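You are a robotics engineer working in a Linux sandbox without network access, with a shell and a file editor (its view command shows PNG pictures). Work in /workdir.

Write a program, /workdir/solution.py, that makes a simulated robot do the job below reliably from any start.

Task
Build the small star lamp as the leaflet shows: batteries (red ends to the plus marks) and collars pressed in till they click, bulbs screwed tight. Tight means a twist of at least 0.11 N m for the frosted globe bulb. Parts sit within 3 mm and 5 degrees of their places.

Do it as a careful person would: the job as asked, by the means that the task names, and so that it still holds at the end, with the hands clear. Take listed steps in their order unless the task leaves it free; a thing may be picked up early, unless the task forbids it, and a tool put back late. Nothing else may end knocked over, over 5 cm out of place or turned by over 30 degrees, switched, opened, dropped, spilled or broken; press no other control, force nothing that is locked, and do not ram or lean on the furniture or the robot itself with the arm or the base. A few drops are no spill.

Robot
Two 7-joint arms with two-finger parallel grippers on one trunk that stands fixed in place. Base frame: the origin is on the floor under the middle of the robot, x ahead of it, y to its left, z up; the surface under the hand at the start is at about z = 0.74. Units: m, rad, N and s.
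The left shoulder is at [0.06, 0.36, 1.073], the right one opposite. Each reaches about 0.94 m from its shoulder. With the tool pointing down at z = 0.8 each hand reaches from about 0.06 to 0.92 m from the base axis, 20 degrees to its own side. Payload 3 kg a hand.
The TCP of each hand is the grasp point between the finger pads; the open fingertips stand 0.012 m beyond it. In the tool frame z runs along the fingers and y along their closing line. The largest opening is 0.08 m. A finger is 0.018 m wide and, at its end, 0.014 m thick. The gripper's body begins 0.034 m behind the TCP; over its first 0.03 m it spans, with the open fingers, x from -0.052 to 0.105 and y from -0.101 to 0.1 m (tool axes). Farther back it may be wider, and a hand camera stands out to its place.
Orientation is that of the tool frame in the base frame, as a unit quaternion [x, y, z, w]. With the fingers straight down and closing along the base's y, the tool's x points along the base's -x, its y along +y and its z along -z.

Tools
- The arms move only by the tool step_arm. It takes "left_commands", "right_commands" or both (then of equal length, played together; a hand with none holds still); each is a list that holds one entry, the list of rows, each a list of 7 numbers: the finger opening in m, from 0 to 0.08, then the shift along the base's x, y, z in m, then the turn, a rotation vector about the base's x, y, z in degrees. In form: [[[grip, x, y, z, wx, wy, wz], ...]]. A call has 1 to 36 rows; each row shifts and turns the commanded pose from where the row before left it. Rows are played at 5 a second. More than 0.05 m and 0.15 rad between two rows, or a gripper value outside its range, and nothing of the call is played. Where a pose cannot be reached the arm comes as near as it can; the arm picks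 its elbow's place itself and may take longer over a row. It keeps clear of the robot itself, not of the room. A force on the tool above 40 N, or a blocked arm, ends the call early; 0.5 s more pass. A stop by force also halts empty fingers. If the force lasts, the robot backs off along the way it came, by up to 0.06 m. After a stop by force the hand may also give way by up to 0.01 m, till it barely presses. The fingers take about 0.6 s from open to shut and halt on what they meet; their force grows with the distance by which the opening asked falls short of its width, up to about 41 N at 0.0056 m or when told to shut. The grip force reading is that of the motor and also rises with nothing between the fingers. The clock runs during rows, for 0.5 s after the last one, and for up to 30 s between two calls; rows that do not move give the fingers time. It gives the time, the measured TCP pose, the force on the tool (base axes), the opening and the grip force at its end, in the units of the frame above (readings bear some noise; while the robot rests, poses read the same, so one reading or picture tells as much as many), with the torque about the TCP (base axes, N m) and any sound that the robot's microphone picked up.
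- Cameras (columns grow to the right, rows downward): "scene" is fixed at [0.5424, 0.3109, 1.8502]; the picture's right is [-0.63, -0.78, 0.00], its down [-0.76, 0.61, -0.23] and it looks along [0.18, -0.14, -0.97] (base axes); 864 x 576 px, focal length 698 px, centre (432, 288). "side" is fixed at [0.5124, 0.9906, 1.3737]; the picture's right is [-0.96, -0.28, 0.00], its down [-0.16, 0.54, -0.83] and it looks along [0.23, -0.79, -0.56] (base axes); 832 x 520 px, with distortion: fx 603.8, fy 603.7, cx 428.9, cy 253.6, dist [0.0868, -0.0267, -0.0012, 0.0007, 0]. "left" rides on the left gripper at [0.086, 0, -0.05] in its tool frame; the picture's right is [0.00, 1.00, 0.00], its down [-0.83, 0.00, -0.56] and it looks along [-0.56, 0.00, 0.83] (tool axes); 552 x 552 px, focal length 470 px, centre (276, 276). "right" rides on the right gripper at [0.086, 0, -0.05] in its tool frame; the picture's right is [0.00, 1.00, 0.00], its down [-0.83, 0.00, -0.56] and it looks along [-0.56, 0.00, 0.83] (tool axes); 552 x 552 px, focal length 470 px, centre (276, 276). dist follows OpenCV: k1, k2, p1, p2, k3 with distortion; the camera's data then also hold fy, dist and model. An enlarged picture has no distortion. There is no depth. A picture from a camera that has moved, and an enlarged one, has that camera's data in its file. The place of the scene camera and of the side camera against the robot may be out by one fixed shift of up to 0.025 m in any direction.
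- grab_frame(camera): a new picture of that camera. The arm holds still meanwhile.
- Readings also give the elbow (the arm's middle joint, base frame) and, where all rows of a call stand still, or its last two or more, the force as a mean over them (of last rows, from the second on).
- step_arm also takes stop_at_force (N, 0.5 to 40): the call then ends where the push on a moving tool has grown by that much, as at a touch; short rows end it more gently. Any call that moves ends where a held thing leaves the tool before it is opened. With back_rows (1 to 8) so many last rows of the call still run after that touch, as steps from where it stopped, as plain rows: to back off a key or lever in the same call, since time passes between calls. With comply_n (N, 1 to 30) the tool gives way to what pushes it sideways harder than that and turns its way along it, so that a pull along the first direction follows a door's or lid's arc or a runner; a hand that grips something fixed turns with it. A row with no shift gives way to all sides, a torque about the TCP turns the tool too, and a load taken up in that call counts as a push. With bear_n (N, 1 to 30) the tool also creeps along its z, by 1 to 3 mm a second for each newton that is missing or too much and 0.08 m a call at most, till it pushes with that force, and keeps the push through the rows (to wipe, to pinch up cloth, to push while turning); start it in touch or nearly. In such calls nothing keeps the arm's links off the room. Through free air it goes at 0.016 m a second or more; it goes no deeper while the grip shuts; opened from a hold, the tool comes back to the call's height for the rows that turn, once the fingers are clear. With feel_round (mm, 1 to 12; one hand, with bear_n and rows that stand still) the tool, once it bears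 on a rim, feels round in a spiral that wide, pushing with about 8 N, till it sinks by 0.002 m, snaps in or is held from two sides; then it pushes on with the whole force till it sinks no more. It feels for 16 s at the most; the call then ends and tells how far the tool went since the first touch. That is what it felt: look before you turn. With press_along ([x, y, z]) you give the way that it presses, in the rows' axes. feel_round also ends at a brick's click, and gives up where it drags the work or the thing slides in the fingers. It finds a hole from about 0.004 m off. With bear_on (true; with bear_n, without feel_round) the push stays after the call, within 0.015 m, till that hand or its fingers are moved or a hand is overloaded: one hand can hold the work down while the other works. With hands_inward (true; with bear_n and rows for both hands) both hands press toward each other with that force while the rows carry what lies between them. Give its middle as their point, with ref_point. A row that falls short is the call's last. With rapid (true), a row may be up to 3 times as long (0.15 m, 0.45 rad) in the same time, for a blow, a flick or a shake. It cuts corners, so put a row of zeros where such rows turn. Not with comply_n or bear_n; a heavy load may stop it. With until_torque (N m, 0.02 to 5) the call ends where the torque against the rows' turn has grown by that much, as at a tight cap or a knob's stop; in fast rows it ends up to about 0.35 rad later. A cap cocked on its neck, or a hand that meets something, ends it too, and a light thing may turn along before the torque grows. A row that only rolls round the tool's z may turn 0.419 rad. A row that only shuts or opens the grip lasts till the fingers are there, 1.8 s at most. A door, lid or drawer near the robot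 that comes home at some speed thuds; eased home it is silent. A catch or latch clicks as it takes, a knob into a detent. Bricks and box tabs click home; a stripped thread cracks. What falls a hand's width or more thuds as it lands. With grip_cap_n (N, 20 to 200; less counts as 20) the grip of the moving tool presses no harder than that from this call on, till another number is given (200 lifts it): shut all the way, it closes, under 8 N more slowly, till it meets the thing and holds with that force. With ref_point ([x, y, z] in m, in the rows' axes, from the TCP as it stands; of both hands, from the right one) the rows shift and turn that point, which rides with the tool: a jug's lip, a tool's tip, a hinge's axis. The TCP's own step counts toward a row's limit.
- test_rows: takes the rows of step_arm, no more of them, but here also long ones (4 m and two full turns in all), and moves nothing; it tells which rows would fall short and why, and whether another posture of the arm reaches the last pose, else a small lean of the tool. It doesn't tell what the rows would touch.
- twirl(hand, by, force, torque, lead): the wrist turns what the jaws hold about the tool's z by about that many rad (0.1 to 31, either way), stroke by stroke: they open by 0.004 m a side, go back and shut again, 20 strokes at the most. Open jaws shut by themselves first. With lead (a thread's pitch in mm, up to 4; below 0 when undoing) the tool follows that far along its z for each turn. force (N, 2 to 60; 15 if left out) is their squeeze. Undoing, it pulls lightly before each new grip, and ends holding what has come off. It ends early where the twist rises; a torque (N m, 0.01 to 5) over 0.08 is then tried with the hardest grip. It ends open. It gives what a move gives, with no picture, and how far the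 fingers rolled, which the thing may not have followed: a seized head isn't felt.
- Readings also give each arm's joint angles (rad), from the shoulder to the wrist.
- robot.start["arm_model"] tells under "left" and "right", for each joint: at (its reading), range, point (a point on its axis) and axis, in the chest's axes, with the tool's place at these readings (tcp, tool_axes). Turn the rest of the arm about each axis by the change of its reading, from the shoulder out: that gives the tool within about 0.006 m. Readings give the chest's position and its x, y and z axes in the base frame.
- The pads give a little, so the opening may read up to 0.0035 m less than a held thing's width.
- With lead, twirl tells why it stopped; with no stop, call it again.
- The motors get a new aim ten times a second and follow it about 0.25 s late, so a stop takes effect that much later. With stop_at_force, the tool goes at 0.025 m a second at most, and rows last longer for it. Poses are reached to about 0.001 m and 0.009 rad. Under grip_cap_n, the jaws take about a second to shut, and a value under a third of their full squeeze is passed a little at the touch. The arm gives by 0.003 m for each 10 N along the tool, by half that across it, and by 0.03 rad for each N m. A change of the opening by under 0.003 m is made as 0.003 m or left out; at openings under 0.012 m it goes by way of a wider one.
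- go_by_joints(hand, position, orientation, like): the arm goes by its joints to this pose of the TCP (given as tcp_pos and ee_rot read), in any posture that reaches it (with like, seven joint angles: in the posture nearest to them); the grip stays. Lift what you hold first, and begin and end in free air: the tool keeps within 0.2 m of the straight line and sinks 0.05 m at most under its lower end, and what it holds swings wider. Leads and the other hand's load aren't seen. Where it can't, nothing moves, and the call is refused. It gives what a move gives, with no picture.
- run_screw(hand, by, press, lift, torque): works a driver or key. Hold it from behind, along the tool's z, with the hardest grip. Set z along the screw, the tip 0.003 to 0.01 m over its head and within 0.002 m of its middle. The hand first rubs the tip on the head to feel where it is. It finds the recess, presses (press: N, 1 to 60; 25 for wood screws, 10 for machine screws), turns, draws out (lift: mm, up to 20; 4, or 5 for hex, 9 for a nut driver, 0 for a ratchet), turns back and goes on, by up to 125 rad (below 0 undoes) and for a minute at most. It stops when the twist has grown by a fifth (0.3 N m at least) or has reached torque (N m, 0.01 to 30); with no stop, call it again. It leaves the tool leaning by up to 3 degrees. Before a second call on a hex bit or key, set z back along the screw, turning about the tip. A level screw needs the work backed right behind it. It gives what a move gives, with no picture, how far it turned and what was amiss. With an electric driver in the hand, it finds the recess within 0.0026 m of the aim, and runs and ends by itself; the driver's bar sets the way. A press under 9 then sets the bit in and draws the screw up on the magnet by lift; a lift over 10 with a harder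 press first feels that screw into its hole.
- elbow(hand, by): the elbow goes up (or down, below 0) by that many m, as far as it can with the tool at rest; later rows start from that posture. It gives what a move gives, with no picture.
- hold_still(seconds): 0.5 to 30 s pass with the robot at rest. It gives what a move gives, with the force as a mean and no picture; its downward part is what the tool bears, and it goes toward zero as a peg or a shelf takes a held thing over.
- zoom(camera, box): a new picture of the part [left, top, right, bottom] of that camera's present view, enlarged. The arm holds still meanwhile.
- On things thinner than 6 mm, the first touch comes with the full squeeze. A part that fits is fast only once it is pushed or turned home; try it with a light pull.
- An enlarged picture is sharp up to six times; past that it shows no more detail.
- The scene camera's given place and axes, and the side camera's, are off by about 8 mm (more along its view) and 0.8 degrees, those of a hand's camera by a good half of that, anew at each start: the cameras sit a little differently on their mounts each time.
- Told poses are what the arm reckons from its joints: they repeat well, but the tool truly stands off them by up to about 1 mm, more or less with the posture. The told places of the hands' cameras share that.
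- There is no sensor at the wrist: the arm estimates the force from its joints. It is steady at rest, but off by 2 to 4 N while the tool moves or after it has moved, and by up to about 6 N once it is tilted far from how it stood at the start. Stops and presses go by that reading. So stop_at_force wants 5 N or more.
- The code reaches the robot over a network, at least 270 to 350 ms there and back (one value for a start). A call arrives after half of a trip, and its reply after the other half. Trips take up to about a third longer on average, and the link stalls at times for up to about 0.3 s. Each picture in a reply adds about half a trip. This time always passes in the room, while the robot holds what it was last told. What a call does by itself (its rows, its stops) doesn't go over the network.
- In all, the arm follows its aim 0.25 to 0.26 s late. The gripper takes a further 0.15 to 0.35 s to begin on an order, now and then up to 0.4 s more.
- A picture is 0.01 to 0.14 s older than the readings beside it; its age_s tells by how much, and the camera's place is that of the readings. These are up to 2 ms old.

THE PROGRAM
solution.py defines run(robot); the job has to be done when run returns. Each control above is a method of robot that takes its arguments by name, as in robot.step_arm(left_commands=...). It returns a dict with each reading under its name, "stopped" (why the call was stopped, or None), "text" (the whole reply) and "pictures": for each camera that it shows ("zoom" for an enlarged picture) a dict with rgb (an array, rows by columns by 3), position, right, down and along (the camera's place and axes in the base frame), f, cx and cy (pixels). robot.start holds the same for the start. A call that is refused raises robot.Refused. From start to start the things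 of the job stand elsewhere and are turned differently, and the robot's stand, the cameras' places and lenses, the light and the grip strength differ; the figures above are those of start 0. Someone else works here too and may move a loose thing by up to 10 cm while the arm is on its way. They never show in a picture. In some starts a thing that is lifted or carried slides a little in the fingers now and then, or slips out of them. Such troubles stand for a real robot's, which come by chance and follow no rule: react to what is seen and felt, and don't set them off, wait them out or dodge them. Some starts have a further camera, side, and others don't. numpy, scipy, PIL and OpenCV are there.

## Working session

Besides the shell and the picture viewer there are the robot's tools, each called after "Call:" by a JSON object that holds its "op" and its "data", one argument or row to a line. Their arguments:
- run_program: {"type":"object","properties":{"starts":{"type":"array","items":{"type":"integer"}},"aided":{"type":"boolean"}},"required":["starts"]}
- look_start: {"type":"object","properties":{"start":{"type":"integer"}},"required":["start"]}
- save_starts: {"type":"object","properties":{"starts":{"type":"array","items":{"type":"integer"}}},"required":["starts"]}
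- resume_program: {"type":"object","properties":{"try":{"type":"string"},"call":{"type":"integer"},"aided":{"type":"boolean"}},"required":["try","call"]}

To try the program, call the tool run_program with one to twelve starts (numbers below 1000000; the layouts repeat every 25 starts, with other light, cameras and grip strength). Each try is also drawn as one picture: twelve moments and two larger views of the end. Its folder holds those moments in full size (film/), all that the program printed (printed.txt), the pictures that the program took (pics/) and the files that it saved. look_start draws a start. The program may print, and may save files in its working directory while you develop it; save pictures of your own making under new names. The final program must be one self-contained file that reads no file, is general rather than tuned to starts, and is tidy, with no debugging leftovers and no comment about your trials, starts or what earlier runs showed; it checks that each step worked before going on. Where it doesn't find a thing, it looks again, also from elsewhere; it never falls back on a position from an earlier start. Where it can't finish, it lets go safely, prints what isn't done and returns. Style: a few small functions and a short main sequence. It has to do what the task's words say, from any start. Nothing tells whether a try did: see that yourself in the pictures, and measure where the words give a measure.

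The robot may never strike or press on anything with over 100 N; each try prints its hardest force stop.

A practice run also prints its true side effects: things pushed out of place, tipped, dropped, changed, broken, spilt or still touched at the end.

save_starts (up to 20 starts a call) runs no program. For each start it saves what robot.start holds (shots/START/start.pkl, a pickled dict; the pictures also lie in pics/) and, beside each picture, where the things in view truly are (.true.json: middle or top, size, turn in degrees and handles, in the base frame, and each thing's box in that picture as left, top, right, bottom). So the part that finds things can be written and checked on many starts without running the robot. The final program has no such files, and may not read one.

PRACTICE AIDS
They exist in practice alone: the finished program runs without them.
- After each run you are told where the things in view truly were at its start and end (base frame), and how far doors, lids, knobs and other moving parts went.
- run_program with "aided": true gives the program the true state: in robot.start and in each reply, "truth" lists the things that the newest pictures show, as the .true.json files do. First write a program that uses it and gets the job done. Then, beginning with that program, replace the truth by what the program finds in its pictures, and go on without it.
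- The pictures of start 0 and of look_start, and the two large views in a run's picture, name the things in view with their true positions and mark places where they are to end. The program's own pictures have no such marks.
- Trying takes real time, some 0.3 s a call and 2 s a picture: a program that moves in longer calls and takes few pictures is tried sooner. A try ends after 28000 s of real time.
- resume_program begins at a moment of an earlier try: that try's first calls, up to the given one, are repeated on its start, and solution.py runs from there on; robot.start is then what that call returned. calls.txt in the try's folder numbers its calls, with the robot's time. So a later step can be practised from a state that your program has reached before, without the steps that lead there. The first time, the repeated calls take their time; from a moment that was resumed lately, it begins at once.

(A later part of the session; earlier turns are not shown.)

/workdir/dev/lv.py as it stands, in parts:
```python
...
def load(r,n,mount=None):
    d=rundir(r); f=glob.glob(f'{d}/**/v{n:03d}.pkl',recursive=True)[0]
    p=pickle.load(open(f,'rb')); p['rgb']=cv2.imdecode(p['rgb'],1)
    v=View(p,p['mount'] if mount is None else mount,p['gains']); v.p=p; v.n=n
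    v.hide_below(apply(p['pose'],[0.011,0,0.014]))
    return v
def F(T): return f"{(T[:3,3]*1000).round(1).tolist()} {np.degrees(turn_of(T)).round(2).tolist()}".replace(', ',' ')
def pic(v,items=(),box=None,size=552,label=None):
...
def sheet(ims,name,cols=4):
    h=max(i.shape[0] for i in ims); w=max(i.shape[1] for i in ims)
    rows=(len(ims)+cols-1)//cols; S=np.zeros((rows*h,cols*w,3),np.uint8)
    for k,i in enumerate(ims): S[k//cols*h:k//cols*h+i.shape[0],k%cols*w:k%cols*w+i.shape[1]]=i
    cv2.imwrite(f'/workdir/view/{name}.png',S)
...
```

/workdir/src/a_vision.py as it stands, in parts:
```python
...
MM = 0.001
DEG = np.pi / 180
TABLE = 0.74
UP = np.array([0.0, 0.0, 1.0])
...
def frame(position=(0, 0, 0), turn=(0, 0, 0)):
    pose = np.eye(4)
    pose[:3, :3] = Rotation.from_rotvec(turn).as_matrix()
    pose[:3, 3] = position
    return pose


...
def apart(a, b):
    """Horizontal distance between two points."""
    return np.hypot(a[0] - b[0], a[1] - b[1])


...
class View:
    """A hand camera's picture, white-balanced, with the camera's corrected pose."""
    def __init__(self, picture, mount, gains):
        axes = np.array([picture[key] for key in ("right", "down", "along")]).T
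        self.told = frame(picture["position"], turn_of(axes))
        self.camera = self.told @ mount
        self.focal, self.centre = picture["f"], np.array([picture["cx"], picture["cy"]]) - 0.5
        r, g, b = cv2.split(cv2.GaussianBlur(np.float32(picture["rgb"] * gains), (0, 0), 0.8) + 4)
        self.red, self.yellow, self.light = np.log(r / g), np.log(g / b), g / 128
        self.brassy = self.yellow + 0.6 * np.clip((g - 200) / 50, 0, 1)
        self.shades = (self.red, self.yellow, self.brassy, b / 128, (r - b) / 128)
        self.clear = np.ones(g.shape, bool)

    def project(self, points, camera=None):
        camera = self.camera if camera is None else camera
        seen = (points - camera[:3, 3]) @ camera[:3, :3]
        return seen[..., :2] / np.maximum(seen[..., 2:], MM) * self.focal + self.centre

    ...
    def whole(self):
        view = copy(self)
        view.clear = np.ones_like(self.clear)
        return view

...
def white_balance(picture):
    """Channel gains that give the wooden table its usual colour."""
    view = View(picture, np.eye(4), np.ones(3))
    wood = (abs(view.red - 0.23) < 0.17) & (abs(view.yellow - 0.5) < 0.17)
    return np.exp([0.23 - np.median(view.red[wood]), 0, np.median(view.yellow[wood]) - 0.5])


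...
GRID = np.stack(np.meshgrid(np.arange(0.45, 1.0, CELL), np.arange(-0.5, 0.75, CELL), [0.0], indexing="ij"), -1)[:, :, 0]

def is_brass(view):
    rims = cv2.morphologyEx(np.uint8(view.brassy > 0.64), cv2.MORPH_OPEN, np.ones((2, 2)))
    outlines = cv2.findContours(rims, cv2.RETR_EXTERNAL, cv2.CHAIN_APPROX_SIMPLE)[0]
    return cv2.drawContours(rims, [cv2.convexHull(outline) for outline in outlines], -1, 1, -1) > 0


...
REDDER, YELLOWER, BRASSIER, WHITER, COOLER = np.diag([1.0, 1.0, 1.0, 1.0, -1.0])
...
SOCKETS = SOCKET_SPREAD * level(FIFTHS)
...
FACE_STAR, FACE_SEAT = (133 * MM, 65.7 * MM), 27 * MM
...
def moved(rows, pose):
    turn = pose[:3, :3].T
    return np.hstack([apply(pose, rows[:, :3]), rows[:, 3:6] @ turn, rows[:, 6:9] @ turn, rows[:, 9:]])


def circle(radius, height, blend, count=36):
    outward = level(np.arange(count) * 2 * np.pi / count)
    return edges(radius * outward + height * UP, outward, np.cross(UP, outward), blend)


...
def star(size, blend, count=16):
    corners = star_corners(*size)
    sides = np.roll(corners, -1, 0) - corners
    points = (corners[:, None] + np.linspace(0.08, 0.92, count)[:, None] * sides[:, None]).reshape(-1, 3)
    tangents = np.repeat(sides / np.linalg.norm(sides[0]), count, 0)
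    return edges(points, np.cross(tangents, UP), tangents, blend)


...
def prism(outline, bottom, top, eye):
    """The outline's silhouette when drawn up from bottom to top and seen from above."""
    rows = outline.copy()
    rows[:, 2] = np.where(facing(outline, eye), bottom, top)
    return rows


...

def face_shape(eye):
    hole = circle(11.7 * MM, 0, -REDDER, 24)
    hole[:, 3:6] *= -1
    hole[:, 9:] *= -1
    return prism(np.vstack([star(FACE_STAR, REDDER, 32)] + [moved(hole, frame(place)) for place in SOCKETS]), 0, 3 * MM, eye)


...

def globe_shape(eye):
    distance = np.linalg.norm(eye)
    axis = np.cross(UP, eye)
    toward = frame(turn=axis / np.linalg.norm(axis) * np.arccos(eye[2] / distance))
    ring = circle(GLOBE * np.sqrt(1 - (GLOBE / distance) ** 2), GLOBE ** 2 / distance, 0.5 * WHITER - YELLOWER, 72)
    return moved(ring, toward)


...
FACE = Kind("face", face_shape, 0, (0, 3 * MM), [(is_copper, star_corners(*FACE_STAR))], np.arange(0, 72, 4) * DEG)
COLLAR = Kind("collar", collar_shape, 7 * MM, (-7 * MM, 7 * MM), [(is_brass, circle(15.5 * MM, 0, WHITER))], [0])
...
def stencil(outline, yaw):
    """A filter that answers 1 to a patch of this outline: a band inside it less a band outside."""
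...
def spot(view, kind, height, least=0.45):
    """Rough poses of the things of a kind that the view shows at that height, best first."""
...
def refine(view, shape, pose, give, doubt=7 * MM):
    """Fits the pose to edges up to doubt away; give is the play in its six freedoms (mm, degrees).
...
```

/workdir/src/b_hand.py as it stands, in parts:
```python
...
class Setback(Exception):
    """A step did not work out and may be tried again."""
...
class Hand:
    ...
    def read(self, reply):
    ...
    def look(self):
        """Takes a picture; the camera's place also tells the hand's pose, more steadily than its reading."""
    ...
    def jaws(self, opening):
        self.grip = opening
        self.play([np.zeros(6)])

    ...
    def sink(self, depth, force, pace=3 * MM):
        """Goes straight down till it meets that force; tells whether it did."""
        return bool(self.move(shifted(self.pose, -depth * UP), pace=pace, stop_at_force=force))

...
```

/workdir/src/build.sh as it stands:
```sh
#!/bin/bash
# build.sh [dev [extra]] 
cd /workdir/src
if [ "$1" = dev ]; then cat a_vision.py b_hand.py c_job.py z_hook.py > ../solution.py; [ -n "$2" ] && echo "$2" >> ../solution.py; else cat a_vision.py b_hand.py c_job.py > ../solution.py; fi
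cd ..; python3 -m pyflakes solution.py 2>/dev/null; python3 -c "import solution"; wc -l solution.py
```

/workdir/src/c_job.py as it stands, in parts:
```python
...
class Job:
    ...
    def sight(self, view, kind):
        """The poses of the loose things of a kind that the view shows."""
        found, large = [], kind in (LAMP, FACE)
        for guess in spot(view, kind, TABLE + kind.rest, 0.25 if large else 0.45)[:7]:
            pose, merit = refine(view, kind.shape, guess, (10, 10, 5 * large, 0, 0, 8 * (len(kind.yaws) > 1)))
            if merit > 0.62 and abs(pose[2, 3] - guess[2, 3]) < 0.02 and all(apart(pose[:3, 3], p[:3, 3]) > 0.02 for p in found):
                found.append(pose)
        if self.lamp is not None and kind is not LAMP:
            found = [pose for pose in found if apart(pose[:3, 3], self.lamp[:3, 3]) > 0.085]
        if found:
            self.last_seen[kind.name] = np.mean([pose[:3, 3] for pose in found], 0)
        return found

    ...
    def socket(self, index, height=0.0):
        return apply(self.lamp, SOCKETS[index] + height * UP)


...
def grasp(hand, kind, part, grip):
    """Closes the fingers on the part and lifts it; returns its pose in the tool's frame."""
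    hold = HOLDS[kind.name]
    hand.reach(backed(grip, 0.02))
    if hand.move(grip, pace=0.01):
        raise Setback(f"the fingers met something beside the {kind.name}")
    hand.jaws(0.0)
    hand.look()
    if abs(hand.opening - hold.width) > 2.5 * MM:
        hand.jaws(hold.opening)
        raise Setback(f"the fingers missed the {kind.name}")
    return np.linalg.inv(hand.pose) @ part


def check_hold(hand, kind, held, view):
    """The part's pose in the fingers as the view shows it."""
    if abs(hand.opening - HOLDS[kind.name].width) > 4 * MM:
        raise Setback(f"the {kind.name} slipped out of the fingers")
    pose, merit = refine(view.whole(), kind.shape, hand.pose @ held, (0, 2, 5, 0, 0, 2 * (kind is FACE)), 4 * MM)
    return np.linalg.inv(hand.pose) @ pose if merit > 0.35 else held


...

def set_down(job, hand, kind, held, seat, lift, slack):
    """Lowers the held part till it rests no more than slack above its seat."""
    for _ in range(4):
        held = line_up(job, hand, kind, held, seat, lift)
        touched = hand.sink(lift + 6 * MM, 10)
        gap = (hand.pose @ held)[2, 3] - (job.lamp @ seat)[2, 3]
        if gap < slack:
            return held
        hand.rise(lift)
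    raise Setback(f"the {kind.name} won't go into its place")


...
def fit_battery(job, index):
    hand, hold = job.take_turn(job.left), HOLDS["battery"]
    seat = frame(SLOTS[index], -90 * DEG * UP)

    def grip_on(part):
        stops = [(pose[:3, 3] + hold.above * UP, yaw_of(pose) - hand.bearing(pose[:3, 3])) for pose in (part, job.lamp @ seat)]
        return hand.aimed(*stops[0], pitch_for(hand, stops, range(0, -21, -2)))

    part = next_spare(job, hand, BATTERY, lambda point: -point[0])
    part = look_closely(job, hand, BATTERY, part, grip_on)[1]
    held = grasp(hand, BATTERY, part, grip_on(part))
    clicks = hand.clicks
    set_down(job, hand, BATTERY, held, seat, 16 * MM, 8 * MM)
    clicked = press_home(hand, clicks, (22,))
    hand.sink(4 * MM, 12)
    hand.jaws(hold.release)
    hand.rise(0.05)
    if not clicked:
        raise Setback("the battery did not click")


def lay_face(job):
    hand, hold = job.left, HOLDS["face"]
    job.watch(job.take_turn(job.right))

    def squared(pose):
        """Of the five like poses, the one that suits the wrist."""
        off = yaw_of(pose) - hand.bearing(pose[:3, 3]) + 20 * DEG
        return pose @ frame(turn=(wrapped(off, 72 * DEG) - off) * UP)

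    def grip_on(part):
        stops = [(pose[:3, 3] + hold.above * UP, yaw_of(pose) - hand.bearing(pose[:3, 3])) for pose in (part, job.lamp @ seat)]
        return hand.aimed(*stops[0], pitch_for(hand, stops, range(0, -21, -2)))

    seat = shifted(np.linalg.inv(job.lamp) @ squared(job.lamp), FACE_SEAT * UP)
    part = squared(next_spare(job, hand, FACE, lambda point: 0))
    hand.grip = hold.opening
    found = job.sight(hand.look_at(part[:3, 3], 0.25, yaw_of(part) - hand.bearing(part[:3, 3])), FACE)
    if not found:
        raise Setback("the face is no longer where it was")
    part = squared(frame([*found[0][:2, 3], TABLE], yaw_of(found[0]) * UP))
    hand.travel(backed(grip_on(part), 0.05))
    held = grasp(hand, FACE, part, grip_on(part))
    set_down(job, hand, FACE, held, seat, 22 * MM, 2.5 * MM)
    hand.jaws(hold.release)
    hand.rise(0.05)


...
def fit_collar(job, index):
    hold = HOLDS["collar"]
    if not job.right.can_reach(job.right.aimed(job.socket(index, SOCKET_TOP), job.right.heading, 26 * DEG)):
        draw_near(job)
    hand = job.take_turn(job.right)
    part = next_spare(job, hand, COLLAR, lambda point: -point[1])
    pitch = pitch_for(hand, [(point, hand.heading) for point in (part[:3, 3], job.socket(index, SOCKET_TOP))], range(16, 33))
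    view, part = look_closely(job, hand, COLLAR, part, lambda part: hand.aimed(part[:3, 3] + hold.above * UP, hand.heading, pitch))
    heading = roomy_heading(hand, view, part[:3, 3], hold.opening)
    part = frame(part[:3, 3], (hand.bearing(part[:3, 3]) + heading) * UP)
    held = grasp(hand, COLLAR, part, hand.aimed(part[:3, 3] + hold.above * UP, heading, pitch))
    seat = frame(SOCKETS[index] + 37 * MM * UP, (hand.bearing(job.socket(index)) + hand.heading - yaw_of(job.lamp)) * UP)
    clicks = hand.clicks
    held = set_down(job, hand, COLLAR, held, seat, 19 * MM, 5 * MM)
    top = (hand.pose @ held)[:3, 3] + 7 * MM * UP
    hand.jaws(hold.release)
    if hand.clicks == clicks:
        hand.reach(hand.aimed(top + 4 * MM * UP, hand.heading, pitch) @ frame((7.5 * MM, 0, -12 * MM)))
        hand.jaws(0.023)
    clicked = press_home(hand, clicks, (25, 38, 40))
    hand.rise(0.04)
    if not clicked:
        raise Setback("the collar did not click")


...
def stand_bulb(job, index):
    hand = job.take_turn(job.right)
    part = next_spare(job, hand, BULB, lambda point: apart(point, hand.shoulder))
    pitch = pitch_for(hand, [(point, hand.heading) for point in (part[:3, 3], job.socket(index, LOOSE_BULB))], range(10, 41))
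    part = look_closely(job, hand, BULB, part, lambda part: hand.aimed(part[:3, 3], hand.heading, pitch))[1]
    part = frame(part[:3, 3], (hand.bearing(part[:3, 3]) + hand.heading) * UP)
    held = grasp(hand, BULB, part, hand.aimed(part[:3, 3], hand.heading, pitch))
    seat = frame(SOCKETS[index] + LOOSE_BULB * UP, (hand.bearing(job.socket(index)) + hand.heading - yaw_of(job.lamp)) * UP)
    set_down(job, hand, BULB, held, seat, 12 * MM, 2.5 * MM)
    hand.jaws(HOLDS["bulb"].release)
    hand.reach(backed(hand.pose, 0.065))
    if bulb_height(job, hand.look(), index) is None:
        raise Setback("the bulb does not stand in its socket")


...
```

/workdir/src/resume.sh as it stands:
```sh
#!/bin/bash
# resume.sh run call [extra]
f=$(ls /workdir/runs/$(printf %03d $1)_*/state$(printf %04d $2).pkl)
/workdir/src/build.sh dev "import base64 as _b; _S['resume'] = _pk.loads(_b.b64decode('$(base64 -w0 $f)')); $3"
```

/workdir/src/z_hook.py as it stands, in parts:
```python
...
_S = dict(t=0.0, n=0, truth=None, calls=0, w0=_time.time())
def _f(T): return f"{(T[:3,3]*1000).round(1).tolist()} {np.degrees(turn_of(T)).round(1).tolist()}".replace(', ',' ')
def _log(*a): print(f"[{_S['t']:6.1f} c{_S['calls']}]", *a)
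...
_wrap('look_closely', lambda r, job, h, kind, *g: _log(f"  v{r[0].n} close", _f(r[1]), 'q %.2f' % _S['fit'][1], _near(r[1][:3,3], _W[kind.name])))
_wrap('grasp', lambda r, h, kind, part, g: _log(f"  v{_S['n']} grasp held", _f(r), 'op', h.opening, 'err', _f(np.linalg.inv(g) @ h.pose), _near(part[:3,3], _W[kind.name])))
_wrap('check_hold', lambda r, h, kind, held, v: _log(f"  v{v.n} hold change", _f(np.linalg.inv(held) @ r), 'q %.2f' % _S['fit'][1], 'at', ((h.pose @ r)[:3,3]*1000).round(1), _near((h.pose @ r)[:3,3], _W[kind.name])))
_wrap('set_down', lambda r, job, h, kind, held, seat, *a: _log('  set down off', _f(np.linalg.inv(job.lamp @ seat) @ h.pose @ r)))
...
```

View /workdir/view/v.png

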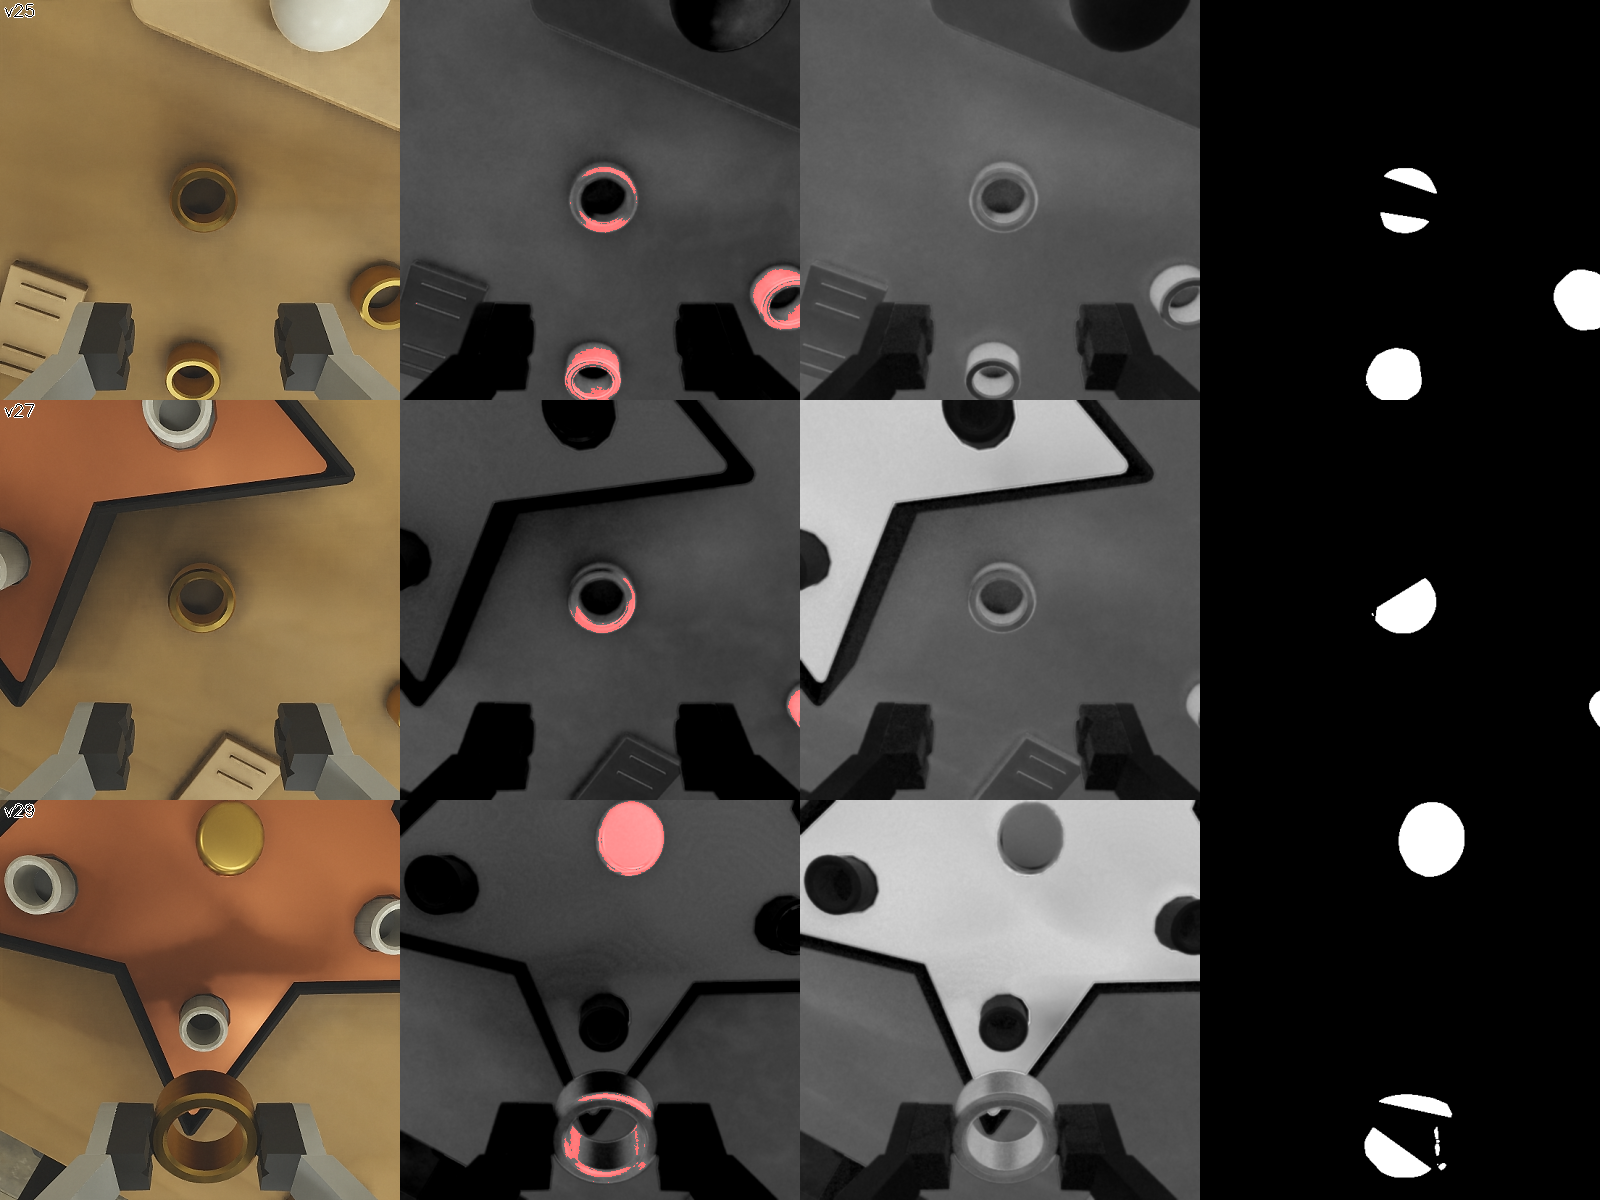

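```bash
cd /workdir; python3 - <<'E'
s=open('src/a_vision.py').read()
s=s.replace("self.brassy = self.yellow + 0.6 * np.clip((g - 200) / 50, 0, 1)","self.brassy = (g - b) / np.maximum(g - 34, 25) + 0.6 * np.clip((g - 200) / 50, 0, 1)")
open('src/a_vision.py','w').write(s)
E
cd dev; cat > t5.py <<'E'
from lv import *
import json
print([int(np.percentile(pickle.load(open(f'../shots/{s}/start.pkl','rb'))['pictures']['left']['rgb'][...,1],0.5)) for s in range(25)])
V=[]
for s in range(25):
    d=pickle.load(open(f'../shots/{s}/start.pkl','rb')); p=d['pictures']['right']; v=View(p,np.eye(4),white_balance(p)); v.clear[385:]=False; v.p=p; v.n=s
    V.append((f's{s}',v,json.load(open(f'../shots/{s}/pics/000_right.true.json'))['things']))
for r,n in ((16,23),(16,24),(17,25),(17,26),(17,27),(13,4),(13,8)):
    v=load(r,n); V.append((f'{r}.{n}',v,v.p['truth']))
for name,v,T in V:
    wood=(abs(v.red-.23)<.08)&(abs(v.yellow-.48)<.1)
    tr=[t for t in T if 'collar' in t['name']]; o=[]
    for g in spot(v,COLLAR,TABLE+COLLAR.rest,0.4):
        p,q=refine(v,collar_shape,g,(10,10,0,0,0,0)); o.append(f"{min(apart(p[:3,3],t['centre']) for t in tr)*1000:.0f}/{q*100:.0f}")
    print(name,np.percentile(v.brassy[wood],[5,50,99]).round(2),sum(1 for t in tr if 'box' in t and t['box'][3]<380 and t['box'][0]>0 and t['box'][2]<552 and t['box'][1]>0),*o)
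E
python3 t5.py
```

```text
[33, 24, 34, 25, 31, 26, 28, 28, 23, 31, 33, 26, 27, 23, 24, 34, 39, 26, 26, 31, 41, 30, 31, 30, 25]
s0 [0.45 0.53 0.6 ] 5 2/86 3/89 3/93 4/93 3/88 118/25
s1 [0.48 0.54 0.63] 5 10/79 12/84 13/81 12/69 12/76 169/26 204/27 234/24
s2 [0.47 0.57 0.68] 5 6/77 5/81 5/84 5/85 5/87 174/22 154/28 205/33
s3 [0.47 0.56 0.68] 2 7/83 8/85 175/32 7/92 205/29
s4 [0.48 0.54 0.65] 5 5/88 5/93 4/90 5/98 5/92 165/30 218/26 174/37
s5 [0.48 0.56 0.68] 4 7/99 9/89 11/94 10/89 139/30 128/38
s6 [0.47 0.56 0.68] 5 8/79 6/82 9/60 7/86 7/80 157/36
s7 [0.44 0.51 0.56] 5 8/89 8/84 8/89 8/88 7/87 134/60 143/53 222/16
s8 [0.46 0.54 0.61] 5 7/76 9/76 7/80 8/78 7/72 164/21
s9 [0.47 0.54 0.63] 5 9/80 10/91 10/85 10/88 9/87 161/31
s10 [0.47 0.55 0.68] 2 8/91 7/100 193/28 139/31 161/20 172/30
s11 [0.46 0.56 0.67] 3 3/75 3/72 3/80 3/85 163/22 157/24
s12 [0.45 0.52 0.6 ] 5 1/88 1/88 1/91 0/79 2/85 170/36
s13 [0.49 0.55 0.65] 5 5/91 6/79 5/94 5/79 6/83 167/27
s14 [0.46 0.53 0.63] 5 2/82 1/80 3/78 1/85 4/72 188/33 195/25 286/24 220/36
s15 [0.5  0.56 0.7 ] 5 3/89 6/74 4/63 4/69 2/82 151/38 200/37 169/29
s16 [0.46 0.52 0.63] 5 4/79 4/80 3/89 3/79 4/91 196/24 277/55
s17 [0.49 0.56 0.67] 4 5/65 7/58 10/58 7/51 183/39 270/28
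s18 [0.46 0.55 0.65] 4 5/91 5/87 5/94 6/96 143/22 121/29 250/12 142/28
s19 [0.47 0.52 0.6 ] 5 13/57 12/60 13/54 14/46 15/55 220/44
s20 [0.48 0.52 0.62] 4 5/82 5/81 6/71 6/71 7/79
s21 [0.5  0.59 0.74] 4 4/81 59/15 100/15 179/39 3/87 28/11 137/7 98/15 101/8 26/6 202/11 110/9
s22 [0.51 0.56 0.7 ] 2 10/81 8/86 11/76 12/66 12/60 95/12 153/43
s23 [0.48 0.55 0.66] 5 2/83 2/85 2/91 3/79 2/78 206/20 230/19
s24 [0.48 0.53 0.62] 5 2/84 2/90 3/74 3/88 2/79 175/37
16.23 [0.42 0.48 0.57] 0 1/80 1/89 1/59 2/85 1/100 89/35 106/50
16.24 [0.44 0.51 0.63] 0 0/75 1/74
17.25 [0.46 0.53 0.7 ] 0 0/67
17.26 [0.43 0.49 0.58] 0 0/93 1/82 2/75 2/64 1/97
17.27 [0.48 0.53 0.71] 0 1/61 79/11
13.4 [0.45 0.49 0.62] 0 2/94 3/90 3/90 2/89
13.8 [0.46 0.53 0.61] 0 1/87 3/83
```

```bash
cd /workdir; python3 - <<'E'
s=open('src/a_vision.py').read()
a=s.index('def face_shape'); b=s.index('def globe_shape')
s=s[:a]+'''def hole(radius, blend, count):
    rows = circle(radius, 0, blend, count)
    rows[:, 3:6] *= -1
    return rows


def face_shape(eye):
    holes = [moved(hole(11.7 * MM, REDDER, 24), frame(place)) for place in SOCKETS]
    return prism(np.vstack([star(FACE_STAR, REDDER, 32)] + holes), 0, 3 * MM, eye)


def collar_shape(eye):
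    return prism(np.vstack([circle(15.5 * MM, 0, BRASSIER, 60), hole(11 * MM, BRASSIER, 40)]), -7 * MM, 5.8 * MM, eye)


'''+s[b:]
open('src/a_vision.py','w').write(s)
E
cd dev; cat > t5.py <<'E'
from lv import *
ims=[];ims2=[]
for r,n in ((17,25),(17,27),(17,24),(17,28),(17,29),(17,30)):
    v=load(r,n); out=[]
    G=spot(v,COLLAR,TABLE+COLLAR.rest,0.4) if n<28 else [v.p['pose']@frame((-0.0031,0,0.0091),(0,164.2*DEG,0))]
    for g in G:
        p,q=refine(v if n<28 else v.whole(),collar_shape,g,(10,10,0,0,0,0)); print(n,F(g),F(p),round(q,2)); out.append((collar_shape,p))
    c=v.project(out[-1 if n==24 else 0][1][:3,3]).astype(int); h=64 if n<28 else 95; c[1]=min(c[1],552-h); b=(c[0]-h,c[1]-h,c[0]+h,c[1]+h)
    ims.append(pic(v,(),b,330))
    v.p['rgb']=cv2.cvtColor(np.uint8(np.clip(v.brassy-0.2,0,1)*255),8); ims2.append(pic(v,out,b,330))
sheet(ims+ims2,'v',6)
E
python3 t5.py
```

```text
25 [730.0 -97.5 747.0] [0.0 0.0 0.0] [726.7 -98.5 747.0] [0.0 0.0 0.0] 0.79
27 [720.0 32.5 747.0] [0.0 0.0 0.0] [719.5 32.5 747.0] [0.0 0.0 0.0] 0.73
27 [697.5 107.5 747.0] [0.0 0.0 0.0] [694.3 109.6 747.0] [0.0 0.0 0.0] 0.1
24 [717.5 12.5 747.0] [0.0 0.0 0.0] [717.0 16.2 747.0] [0.0 0.0 0.0] 0.86
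24 [727.5 -97.5 747.0] [0.0 0.0 0.0] [726.7 -99.5 747.0] [0.0 0.0 0.0] 0.75
28 [719.0 33.2 747.0] [0.03 0.06 -139.19] [718.6 32.6 747.0] [0.03 0.06 -139.19] 0.45
29 [691.1 106.4 834.2] [0.32 0.09 -143.58] [690.5 106.0 834.2] [0.32 0.09 -143.58] 0.56
30 [698.8 111.8 795.6] [0.02 0.02 -143.56] [698.0 111.4 795.6] [0.02 0.02 -143.56] 0.52
```

View /workdir/view/v.png

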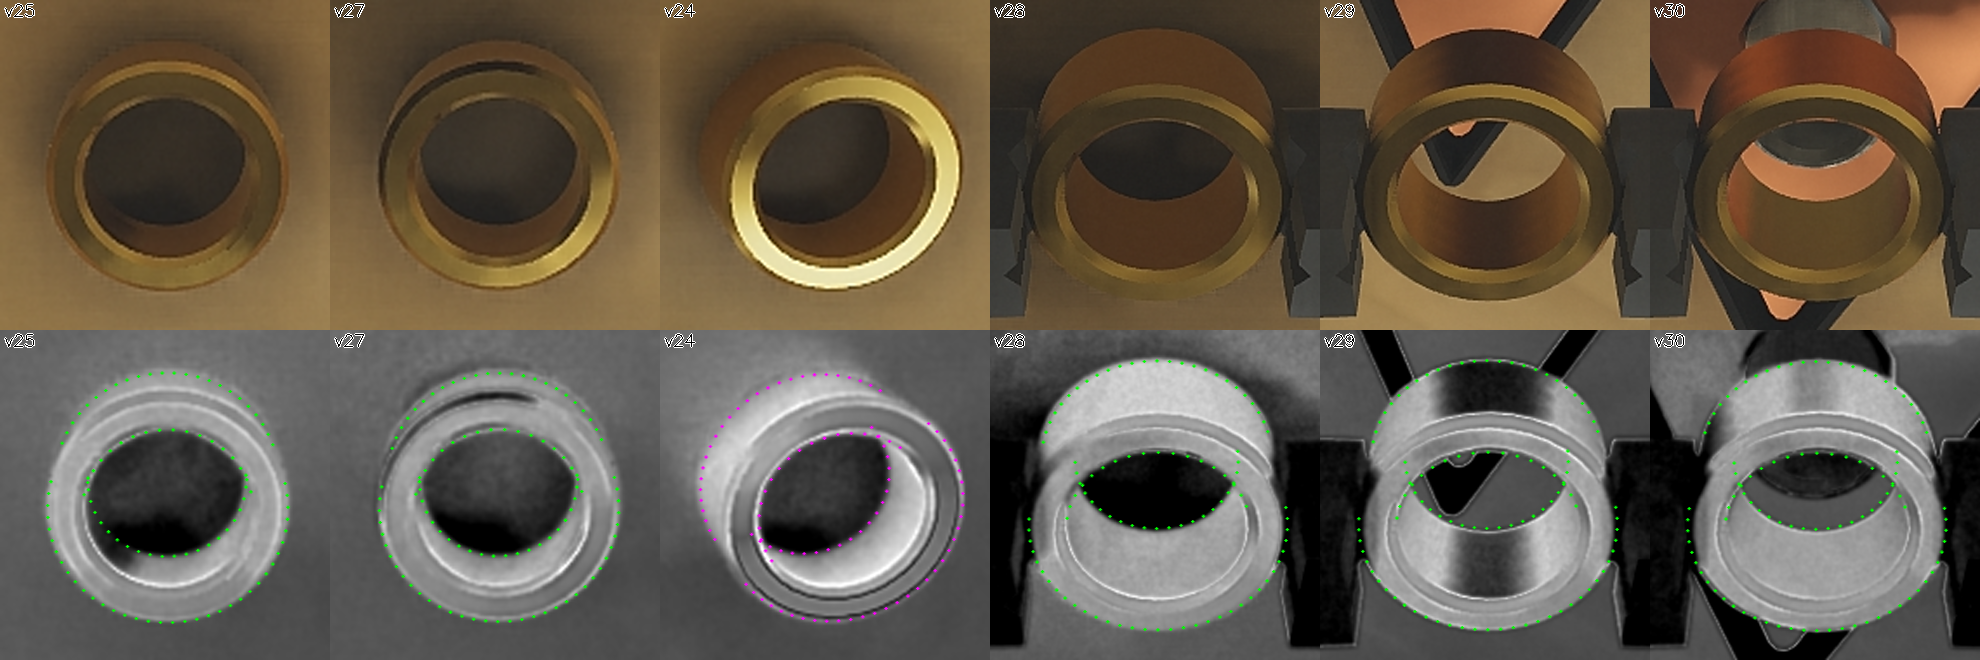

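```bash
cd /workdir; python3 - <<'E'
s=open('src/a_vision.py').read()
a=s.index('def collar_shape'); b=s.index('def globe_shape')
s=s[:a]+'''def collar_shape(eye):
    bottom, top = -7 * MM, 5.8 * MM
    bore = prism(hole(11 * MM, BRASSIER, 40), bottom, top, eye)
    other_end = bore[:, :2] + (eye[:2] - bore[:, :2]) * (bottom + top - 2 * bore[:, 2:3]) / (eye[2] - bore[:, 2:3])
    return np.vstack([prism(circle(15.4 * MM, 0, BRASSIER, 60), bottom, top, eye), bore[np.hypot(*other_end.T) < 10.5 * MM]])


'''+s[b:]
s=s.replace("view.brassy > 0.64","view.brassy > THR")
s=s.replace("def is_brass","THR=0.68\ndef is_brass")
open('src/a_vision.py','w').write(s)
E
cd dev; cat > t6.py <<'E'
import lv
from lv import *
import json
V=[]
for s in range(25):
    d=pickle.load(open(f'../shots/{s}/start.pkl','rb')); p=d['pictures']['right']; v=View(p,np.eye(4),white_balance(p)); v.clear[385:]=False; v.p=p; v.n=s
    V.append((f's{s}',v,json.load(open(f'../shots/{s}/pics/000_right.true.json'))['things']))
for r,n in ((16,23),(16,24),(17,25),(17,26),(17,27),(13,4),(13,8)):
    v=load(r,n); V.append((f'{r}.{n}',v,v.p['truth']))
k=COLLAR
for thr in (0.64,0.68,0.72,0.76):
  lv.THR=thr; S=[];Q=[];Fq=[]
  for name,v,T in V:
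    plan=np.minimum(*[v.plan(is_brass(v),TABLE+k.rest+z) for z in k.heights]); sc=cv2.filter2D(plan,-1,stencil(k.patches[0][1],0),borderType=cv2.BORDER_CONSTANT)
    for t in T:
        if 'collar' in t['name']:
            u=v.project(np.array(t['centre']))
            if 55<u[0]<497 and 55<u[1]<335:
                S.append((round(float(sc[np.linalg.norm(GRID[...,:2]-t['centre'][:2],axis=2)<0.018].max()),2),name))
    if thr==0.72:
      for g in spot(v,COLLAR,TABLE+COLLAR.rest,0.4):
        p,q=refine(v,collar_shape,g,(10,10,0,0,0,0)); e=min(apart(p[:3,3],t['centre']) for t in T if 'collar' in t['name']); (Q if e<0.02 else Fq).append((round(float(q),2),name))
  print(thr,len(S),sorted(S)[:8]); 
  if Q: print(sorted(Q)[:12],np.median([q for q,_ in Q]),sorted(Fq)[-6:])
E
python3 t6.py
```

```text
0.64 100 [(0.32, 's21'), (0.51, 's21'), (0.75, '16.23'), (0.76, '13.4'), (0.76, 's21'), (0.81, '17.26'), (0.9, '16.23'), (0.91, 's15')]
0.68 100 [(0.62, '16.23'), (0.67, '16.23'), (0.67, '17.26'), (0.72, '13.4'), (0.73, '16.23'), (0.76, 's7'), (0.84, 's7'), (0.85, 's1')]
0.72 100 [(0.39, '17.26'), (0.42, 's7'), (0.47, 's7'), (0.49, '17.26'), (0.53, '16.23'), (0.53, '16.23'), (0.54, '17.26'), (0.55, 's1')]
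[(0.58, 's17'), (0.61, 's15'), (0.61, 's17'), (0.62, 's15'), (0.64, '13.8'), (0.64, 's19'), (0.64, 's6'), (0.65, 's15'), (0.65, 's17'), (0.65, 's6'), (0.68, '16.23'), (0.68, 's19')] 0.85 [(0.39, 's10'), (0.39, 's15'), (0.39, 's21'), (0.4, 's13'), (0.42, 's10'), (0.46, 's15')]
0.76 100 [(0.06, '16.23'), (0.12, '17.26'), (0.13, 's7'), (0.14, '16.23'), (0.18, 's7'), (0.23, '17.26'), (0.23, '17.26'), (0.26, 's7')]
```

```bash
cd /workdir; python3 - <<'E'
s=open('src/a_vision.py').read()
s=s.replace("THR=0.68\n","").replace("view.brassy > THR","view.brassy > 0.68")
open('src/a_vision.py','w').write(s)
s=open('src/c_job.py').read()
s=s.replace("if merit > 0.62 and abs","if merit > (0.52 if kind is COLLAR else 0.62) and abs")
s=s.replace('''    hand.jaws(0.0)
    hand.look()
    if abs(hand.opening - hold.width) > 2.5 * MM:
        hand.jaws(hold.opening)
        raise Setback(f"the fingers missed the {kind.name}")
    return np.linalg.inv(hand.pose) @ part
''','''    hand.jaws(0.0)
    view = hand.look()
    if abs(hand.opening - hold.width) > 2.5 * MM:
        hand.jaws(hold.opening)
        raise Setback(f"the fingers missed the {kind.name}")
    pose, merit = refine(view.whole(), kind.shape, part, (2, 2, 0, 0, 0, 2 * (kind is FACE)), 2.5 * MM)
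    return np.linalg.inv(hand.pose) @ (pose if merit > 0.35 else part)
''')
s=s.replace("    return np.linalg.inv(hand.pose) @ pose if merit > 0.35 else held","    slid = merit > 0.35 and np.linalg.norm((pose - hand.pose @ held)[:3, 3]) > 1.5 * MM\n    return np.linalg.inv(hand.pose) @ pose if slid else held")
s=s.replace("def set_down(job, hand, kind, held, seat, lift, slack):","def set_down(job, hand, kind, held, seat, lift, slack, depth):")
s=s.replace("touched = hand.sink(lift + 6 * MM, 10)","hand.sink(depth, 8)")
s=s.replace("16 * MM, 8 * MM)","16 * MM, 8 * MM, 11 * MM)").replace("22 * MM, 2.5 * MM)","22 * MM, 2.5 * MM, 25 * MM)").replace("19 * MM, 5 * MM)","19 * MM, 10 * MM, 13 * MM)").replace("12 * MM, 2.5 * MM)","12 * MM, 2.5 * MM, 15 * MM)")
s=s.replace('''    top = (hand.pose @ held)[:3, 3] + 7 * MM * UP
''','''    top = job.socket(index, 50 * MM)
''')
open('src/c_job.py','w').write(s)
s=open('src/z_hook.py').read()
s=s.replace("""_log(f"  v{_S['n']} grasp held", _f(r), ""","""_log(f"  v{_S['n']} grasp held", _f(r), 'shift', _f(np.linalg.inv(part) @ _S['fit'][0]), 'q %.2f' % _S['fit'][1], """)
s=s.replace("_f(np.linalg.inv(held) @ r), 'q","_f(np.linalg.inv(h.pose @ held) @ _S['fit'][0]), 'op', h.opening, 'q")
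open('src/z_hook.py','w').write(s)
E
src/resume.sh 16 73 "_S['stop']='tighten_bulb'; _S['maxfail']=2"
```

```text
1002 solution.py
```

Call:
{"op": "resume_program", "data": {
  "try": "016_start0",
  "call": 73,
  "aided": true
}}

```text
start 0: the program ran to its end; ended at 282 s after 115 calls; force stops 2, the hardest at 45 N; side effects: sl collar4 is still touched; sl collar4 does not stay where it was left; picture: runs/018_start0/film.png
truly, at the start (base frame, m): black star pan middle [0.774, 0.147, 0.762], turned -96.0 degrees; copper star face middle [0.763, 0.485, 0.753], turned -68.0 degrees; blue battery middle [0.598, -0.039, 0.753], turned -92.0 degrees; blue battery middle [0.639, -0.041, 0.753], turned -91.0 degrees; brass collar middle [0.708, -0.045, 0.747], turned -114.0 degrees; brass collar middle [0.727, -0.098, 0.747], turned -84.0 degrees; brass collar middle [0.711, -0.206, 0.747], turned -89.0 degrees; brass collar middle [0.628, -0.132, 0.747], turned -114.0 degrees; brass collar middle [0.76, -0.269, 0.747], turned -68.0 degrees; frosted globe bulb middle [0.876, -0.069, 0.773], turned -89.0 degrees; frosted globe bulb middle [0.877, -0.137, 0.773], turned -89.0 degrees; frosted globe bulb middle [0.878, -0.205, 0.773], turned -89.0 degrees; frosted globe bulb middle [0.812, -0.104, 0.773], turned -89.0 degrees; frosted globe bulb middle [0.813, -0.172, 0.773], turned -89.0 degrees; gingerbread fence middle [0.699, -0.397, 0.77], turned -90.0 degrees; flat-topped fir biscuit middle [0.749, -0.402, 0.785], turned -90.0 degrees
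truly, at the end (base frame, m): black star pan middle [0.776, 0.148, 0.762], turned -96.0 degrees; copper star face middle [0.776, 0.148, 0.779], turned -96.0 degrees; brass collar middle [0.699, 0.113, 0.777], turned -120.0 degrees; brass collar middle [0.779, 0.077, 0.777], turned -73.0 degrees; brass collar middle [0.75, 0.089, 0.785], turned -86.0 degrees; brass collar middle [0.709, 0.2, 0.786], turned -100.0 degrees; brass collar middle [0.709, 0.2, 0.801], turned -35.0 degrees; frosted globe bulb middle [0.876, -0.069, 0.773], turned -89.0 degrees; frosted globe bulb middle [0.877, -0.137, 0.773], turned -89.0 degrees; frosted globe bulb middle [0.878, -0.205, 0.773], turned -89.0 degrees; frosted globe bulb middle [0.812, -0.104, 0.773], turned -89.0 degrees; frosted globe bulb middle [0.813, -0.172, 0.773], turned -89.0 degrees; battery rest middle [0.62, -0.04, 0.744], turned -92.0 degrees; bulb stand middle [0.845, -0.138, 0.75], turned -89.0 degrees; leaflet middle [1.086, 0.079, 0.873], turned -103.0 degrees
89.0 tilt 0
[ 255.3 c171]   v49 grasp held [-4.1 0.0 9.1] [-0.2 156.1 -0.0] shift [0.8 -0.3 0.0] [0.0 0.0 -0.0] q 0.73 op 0.0293 err [-0.8 -0.4 0.2] [0.0 -0.1 -0.1] truth [0.711, -0.206, 0.747] yaw -89.0 tilt 0
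[ 259.8 c173]   v50 hold change [0.0 -0.2 0.0] [-0.0 -0.0 0.0] op 0.0293 q 0.56 at [696.9 187.3 833.6] truth [0.698, 0.188, 0.834] yaw -62.0 tilt 0
[ 259.8 c173]   v50 lamp [763.4 149.4 740.2] [0.0 0.0 -6.0] q 0.70
[ 263.7 c176] !!!! setback the right hand can't reach [0.708 0.199 0.806]
fit_collar: the right hand can't reach [0.708 0.199 0.806]
[ 269.3 c179]   v51 sight collar [[759.1, -269.0, 747.0]]
[ 269.3 c179]   v51 close [759.1 -269.0 747.0] [0.0 0.0 0.0] q 0.73 truth [0.76, -0.269, 0.747] yaw -68.0 tilt 0
[ 274.2 c183]   v52 grasp held [-4.5 0.0 9.4] [-0.1 156.1 0.1] shift [0.9 0.4 0.0] [0.0 0.0 -0.0] q 0.60 op 0.0293 err [-0.6 0.4 -0.1] [-0.1 -0.1 -0.1] truth [0.76, -0.27, 0.747] yaw -68.0 tilt 0
[ 278.3 c185]   v53 hold change [-0.0 -0.2 -0.1] [-0.0 -0.0 0.0] op 0.0293 q 0.52 at [695.4 189.1 832.8] truth [0.696, 0.19, 0.833] yaw -35.0 tilt 0
[ 278.3 c185]   v53 lamp [763.4 149.1 740.0] [0.0 0.0 -6.1] q 0.69
[ 282.2 c188] !!!! setback the right hand can't reach [0.708 0.199 0.806]
Traceback (most recent call last):
  File "solution.py", line 999, in run
    try: _run(_Robot(robot))
         ~~~~^^^^^^^^^^^^^^^
  File "solution.py", line 911, in run
    attempt(job, fit_collar, index)
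    ~~~~~~~^^^^^^^^^^^^^^^^^^^^^^^^
  File "solution.py", line 984, in attempt
    r = _attempt(job, step, *a)
  File "solution.py", line 892, in attempt
    return step(job, *arguments)
  File "solution.py", line 796, in fit_collar
    held = set_down(job, hand, COLLAR, held, seat, 19 * MM, 10 * MM, 13 * MM)
  File "solution.py", line 956, in g
    r = f(*a, **k); after(r, *a, **k); return r
  File "solution.py", line 668, in set_down
    held = line_up(job, hand, kind, held, seat, lift)
  File "solution.py", line 659, in line_up
    hand.reach(hover())
    ~~~~~~~~~~^^^^^^^^^
  File "solution.py", line 432, in reach
    raise Setback(f"the {self.side} hand can't reach {targets[0][:3, 3].round(3)}")
          ~~~~~~~^^^^^^^^^^^^^^^^^^^^^^^^^^^^^^^^^^^^^^^^^^^^^^^^^^^^^^^^^^^^^^^^^^
  File "solution.py", line 976, in _sb2
    if _S['fails'] > _S.get('maxfail', 99): raise RuntimeError('dev: too many setbacks')
                                            ^^^^^^^^^^^^^^^^^^^^^^^^^^^^^^^^^^^^^^^^^^^^
RuntimeError: dev: too many setbacks

[ 282.2 c188] end wall 451
```

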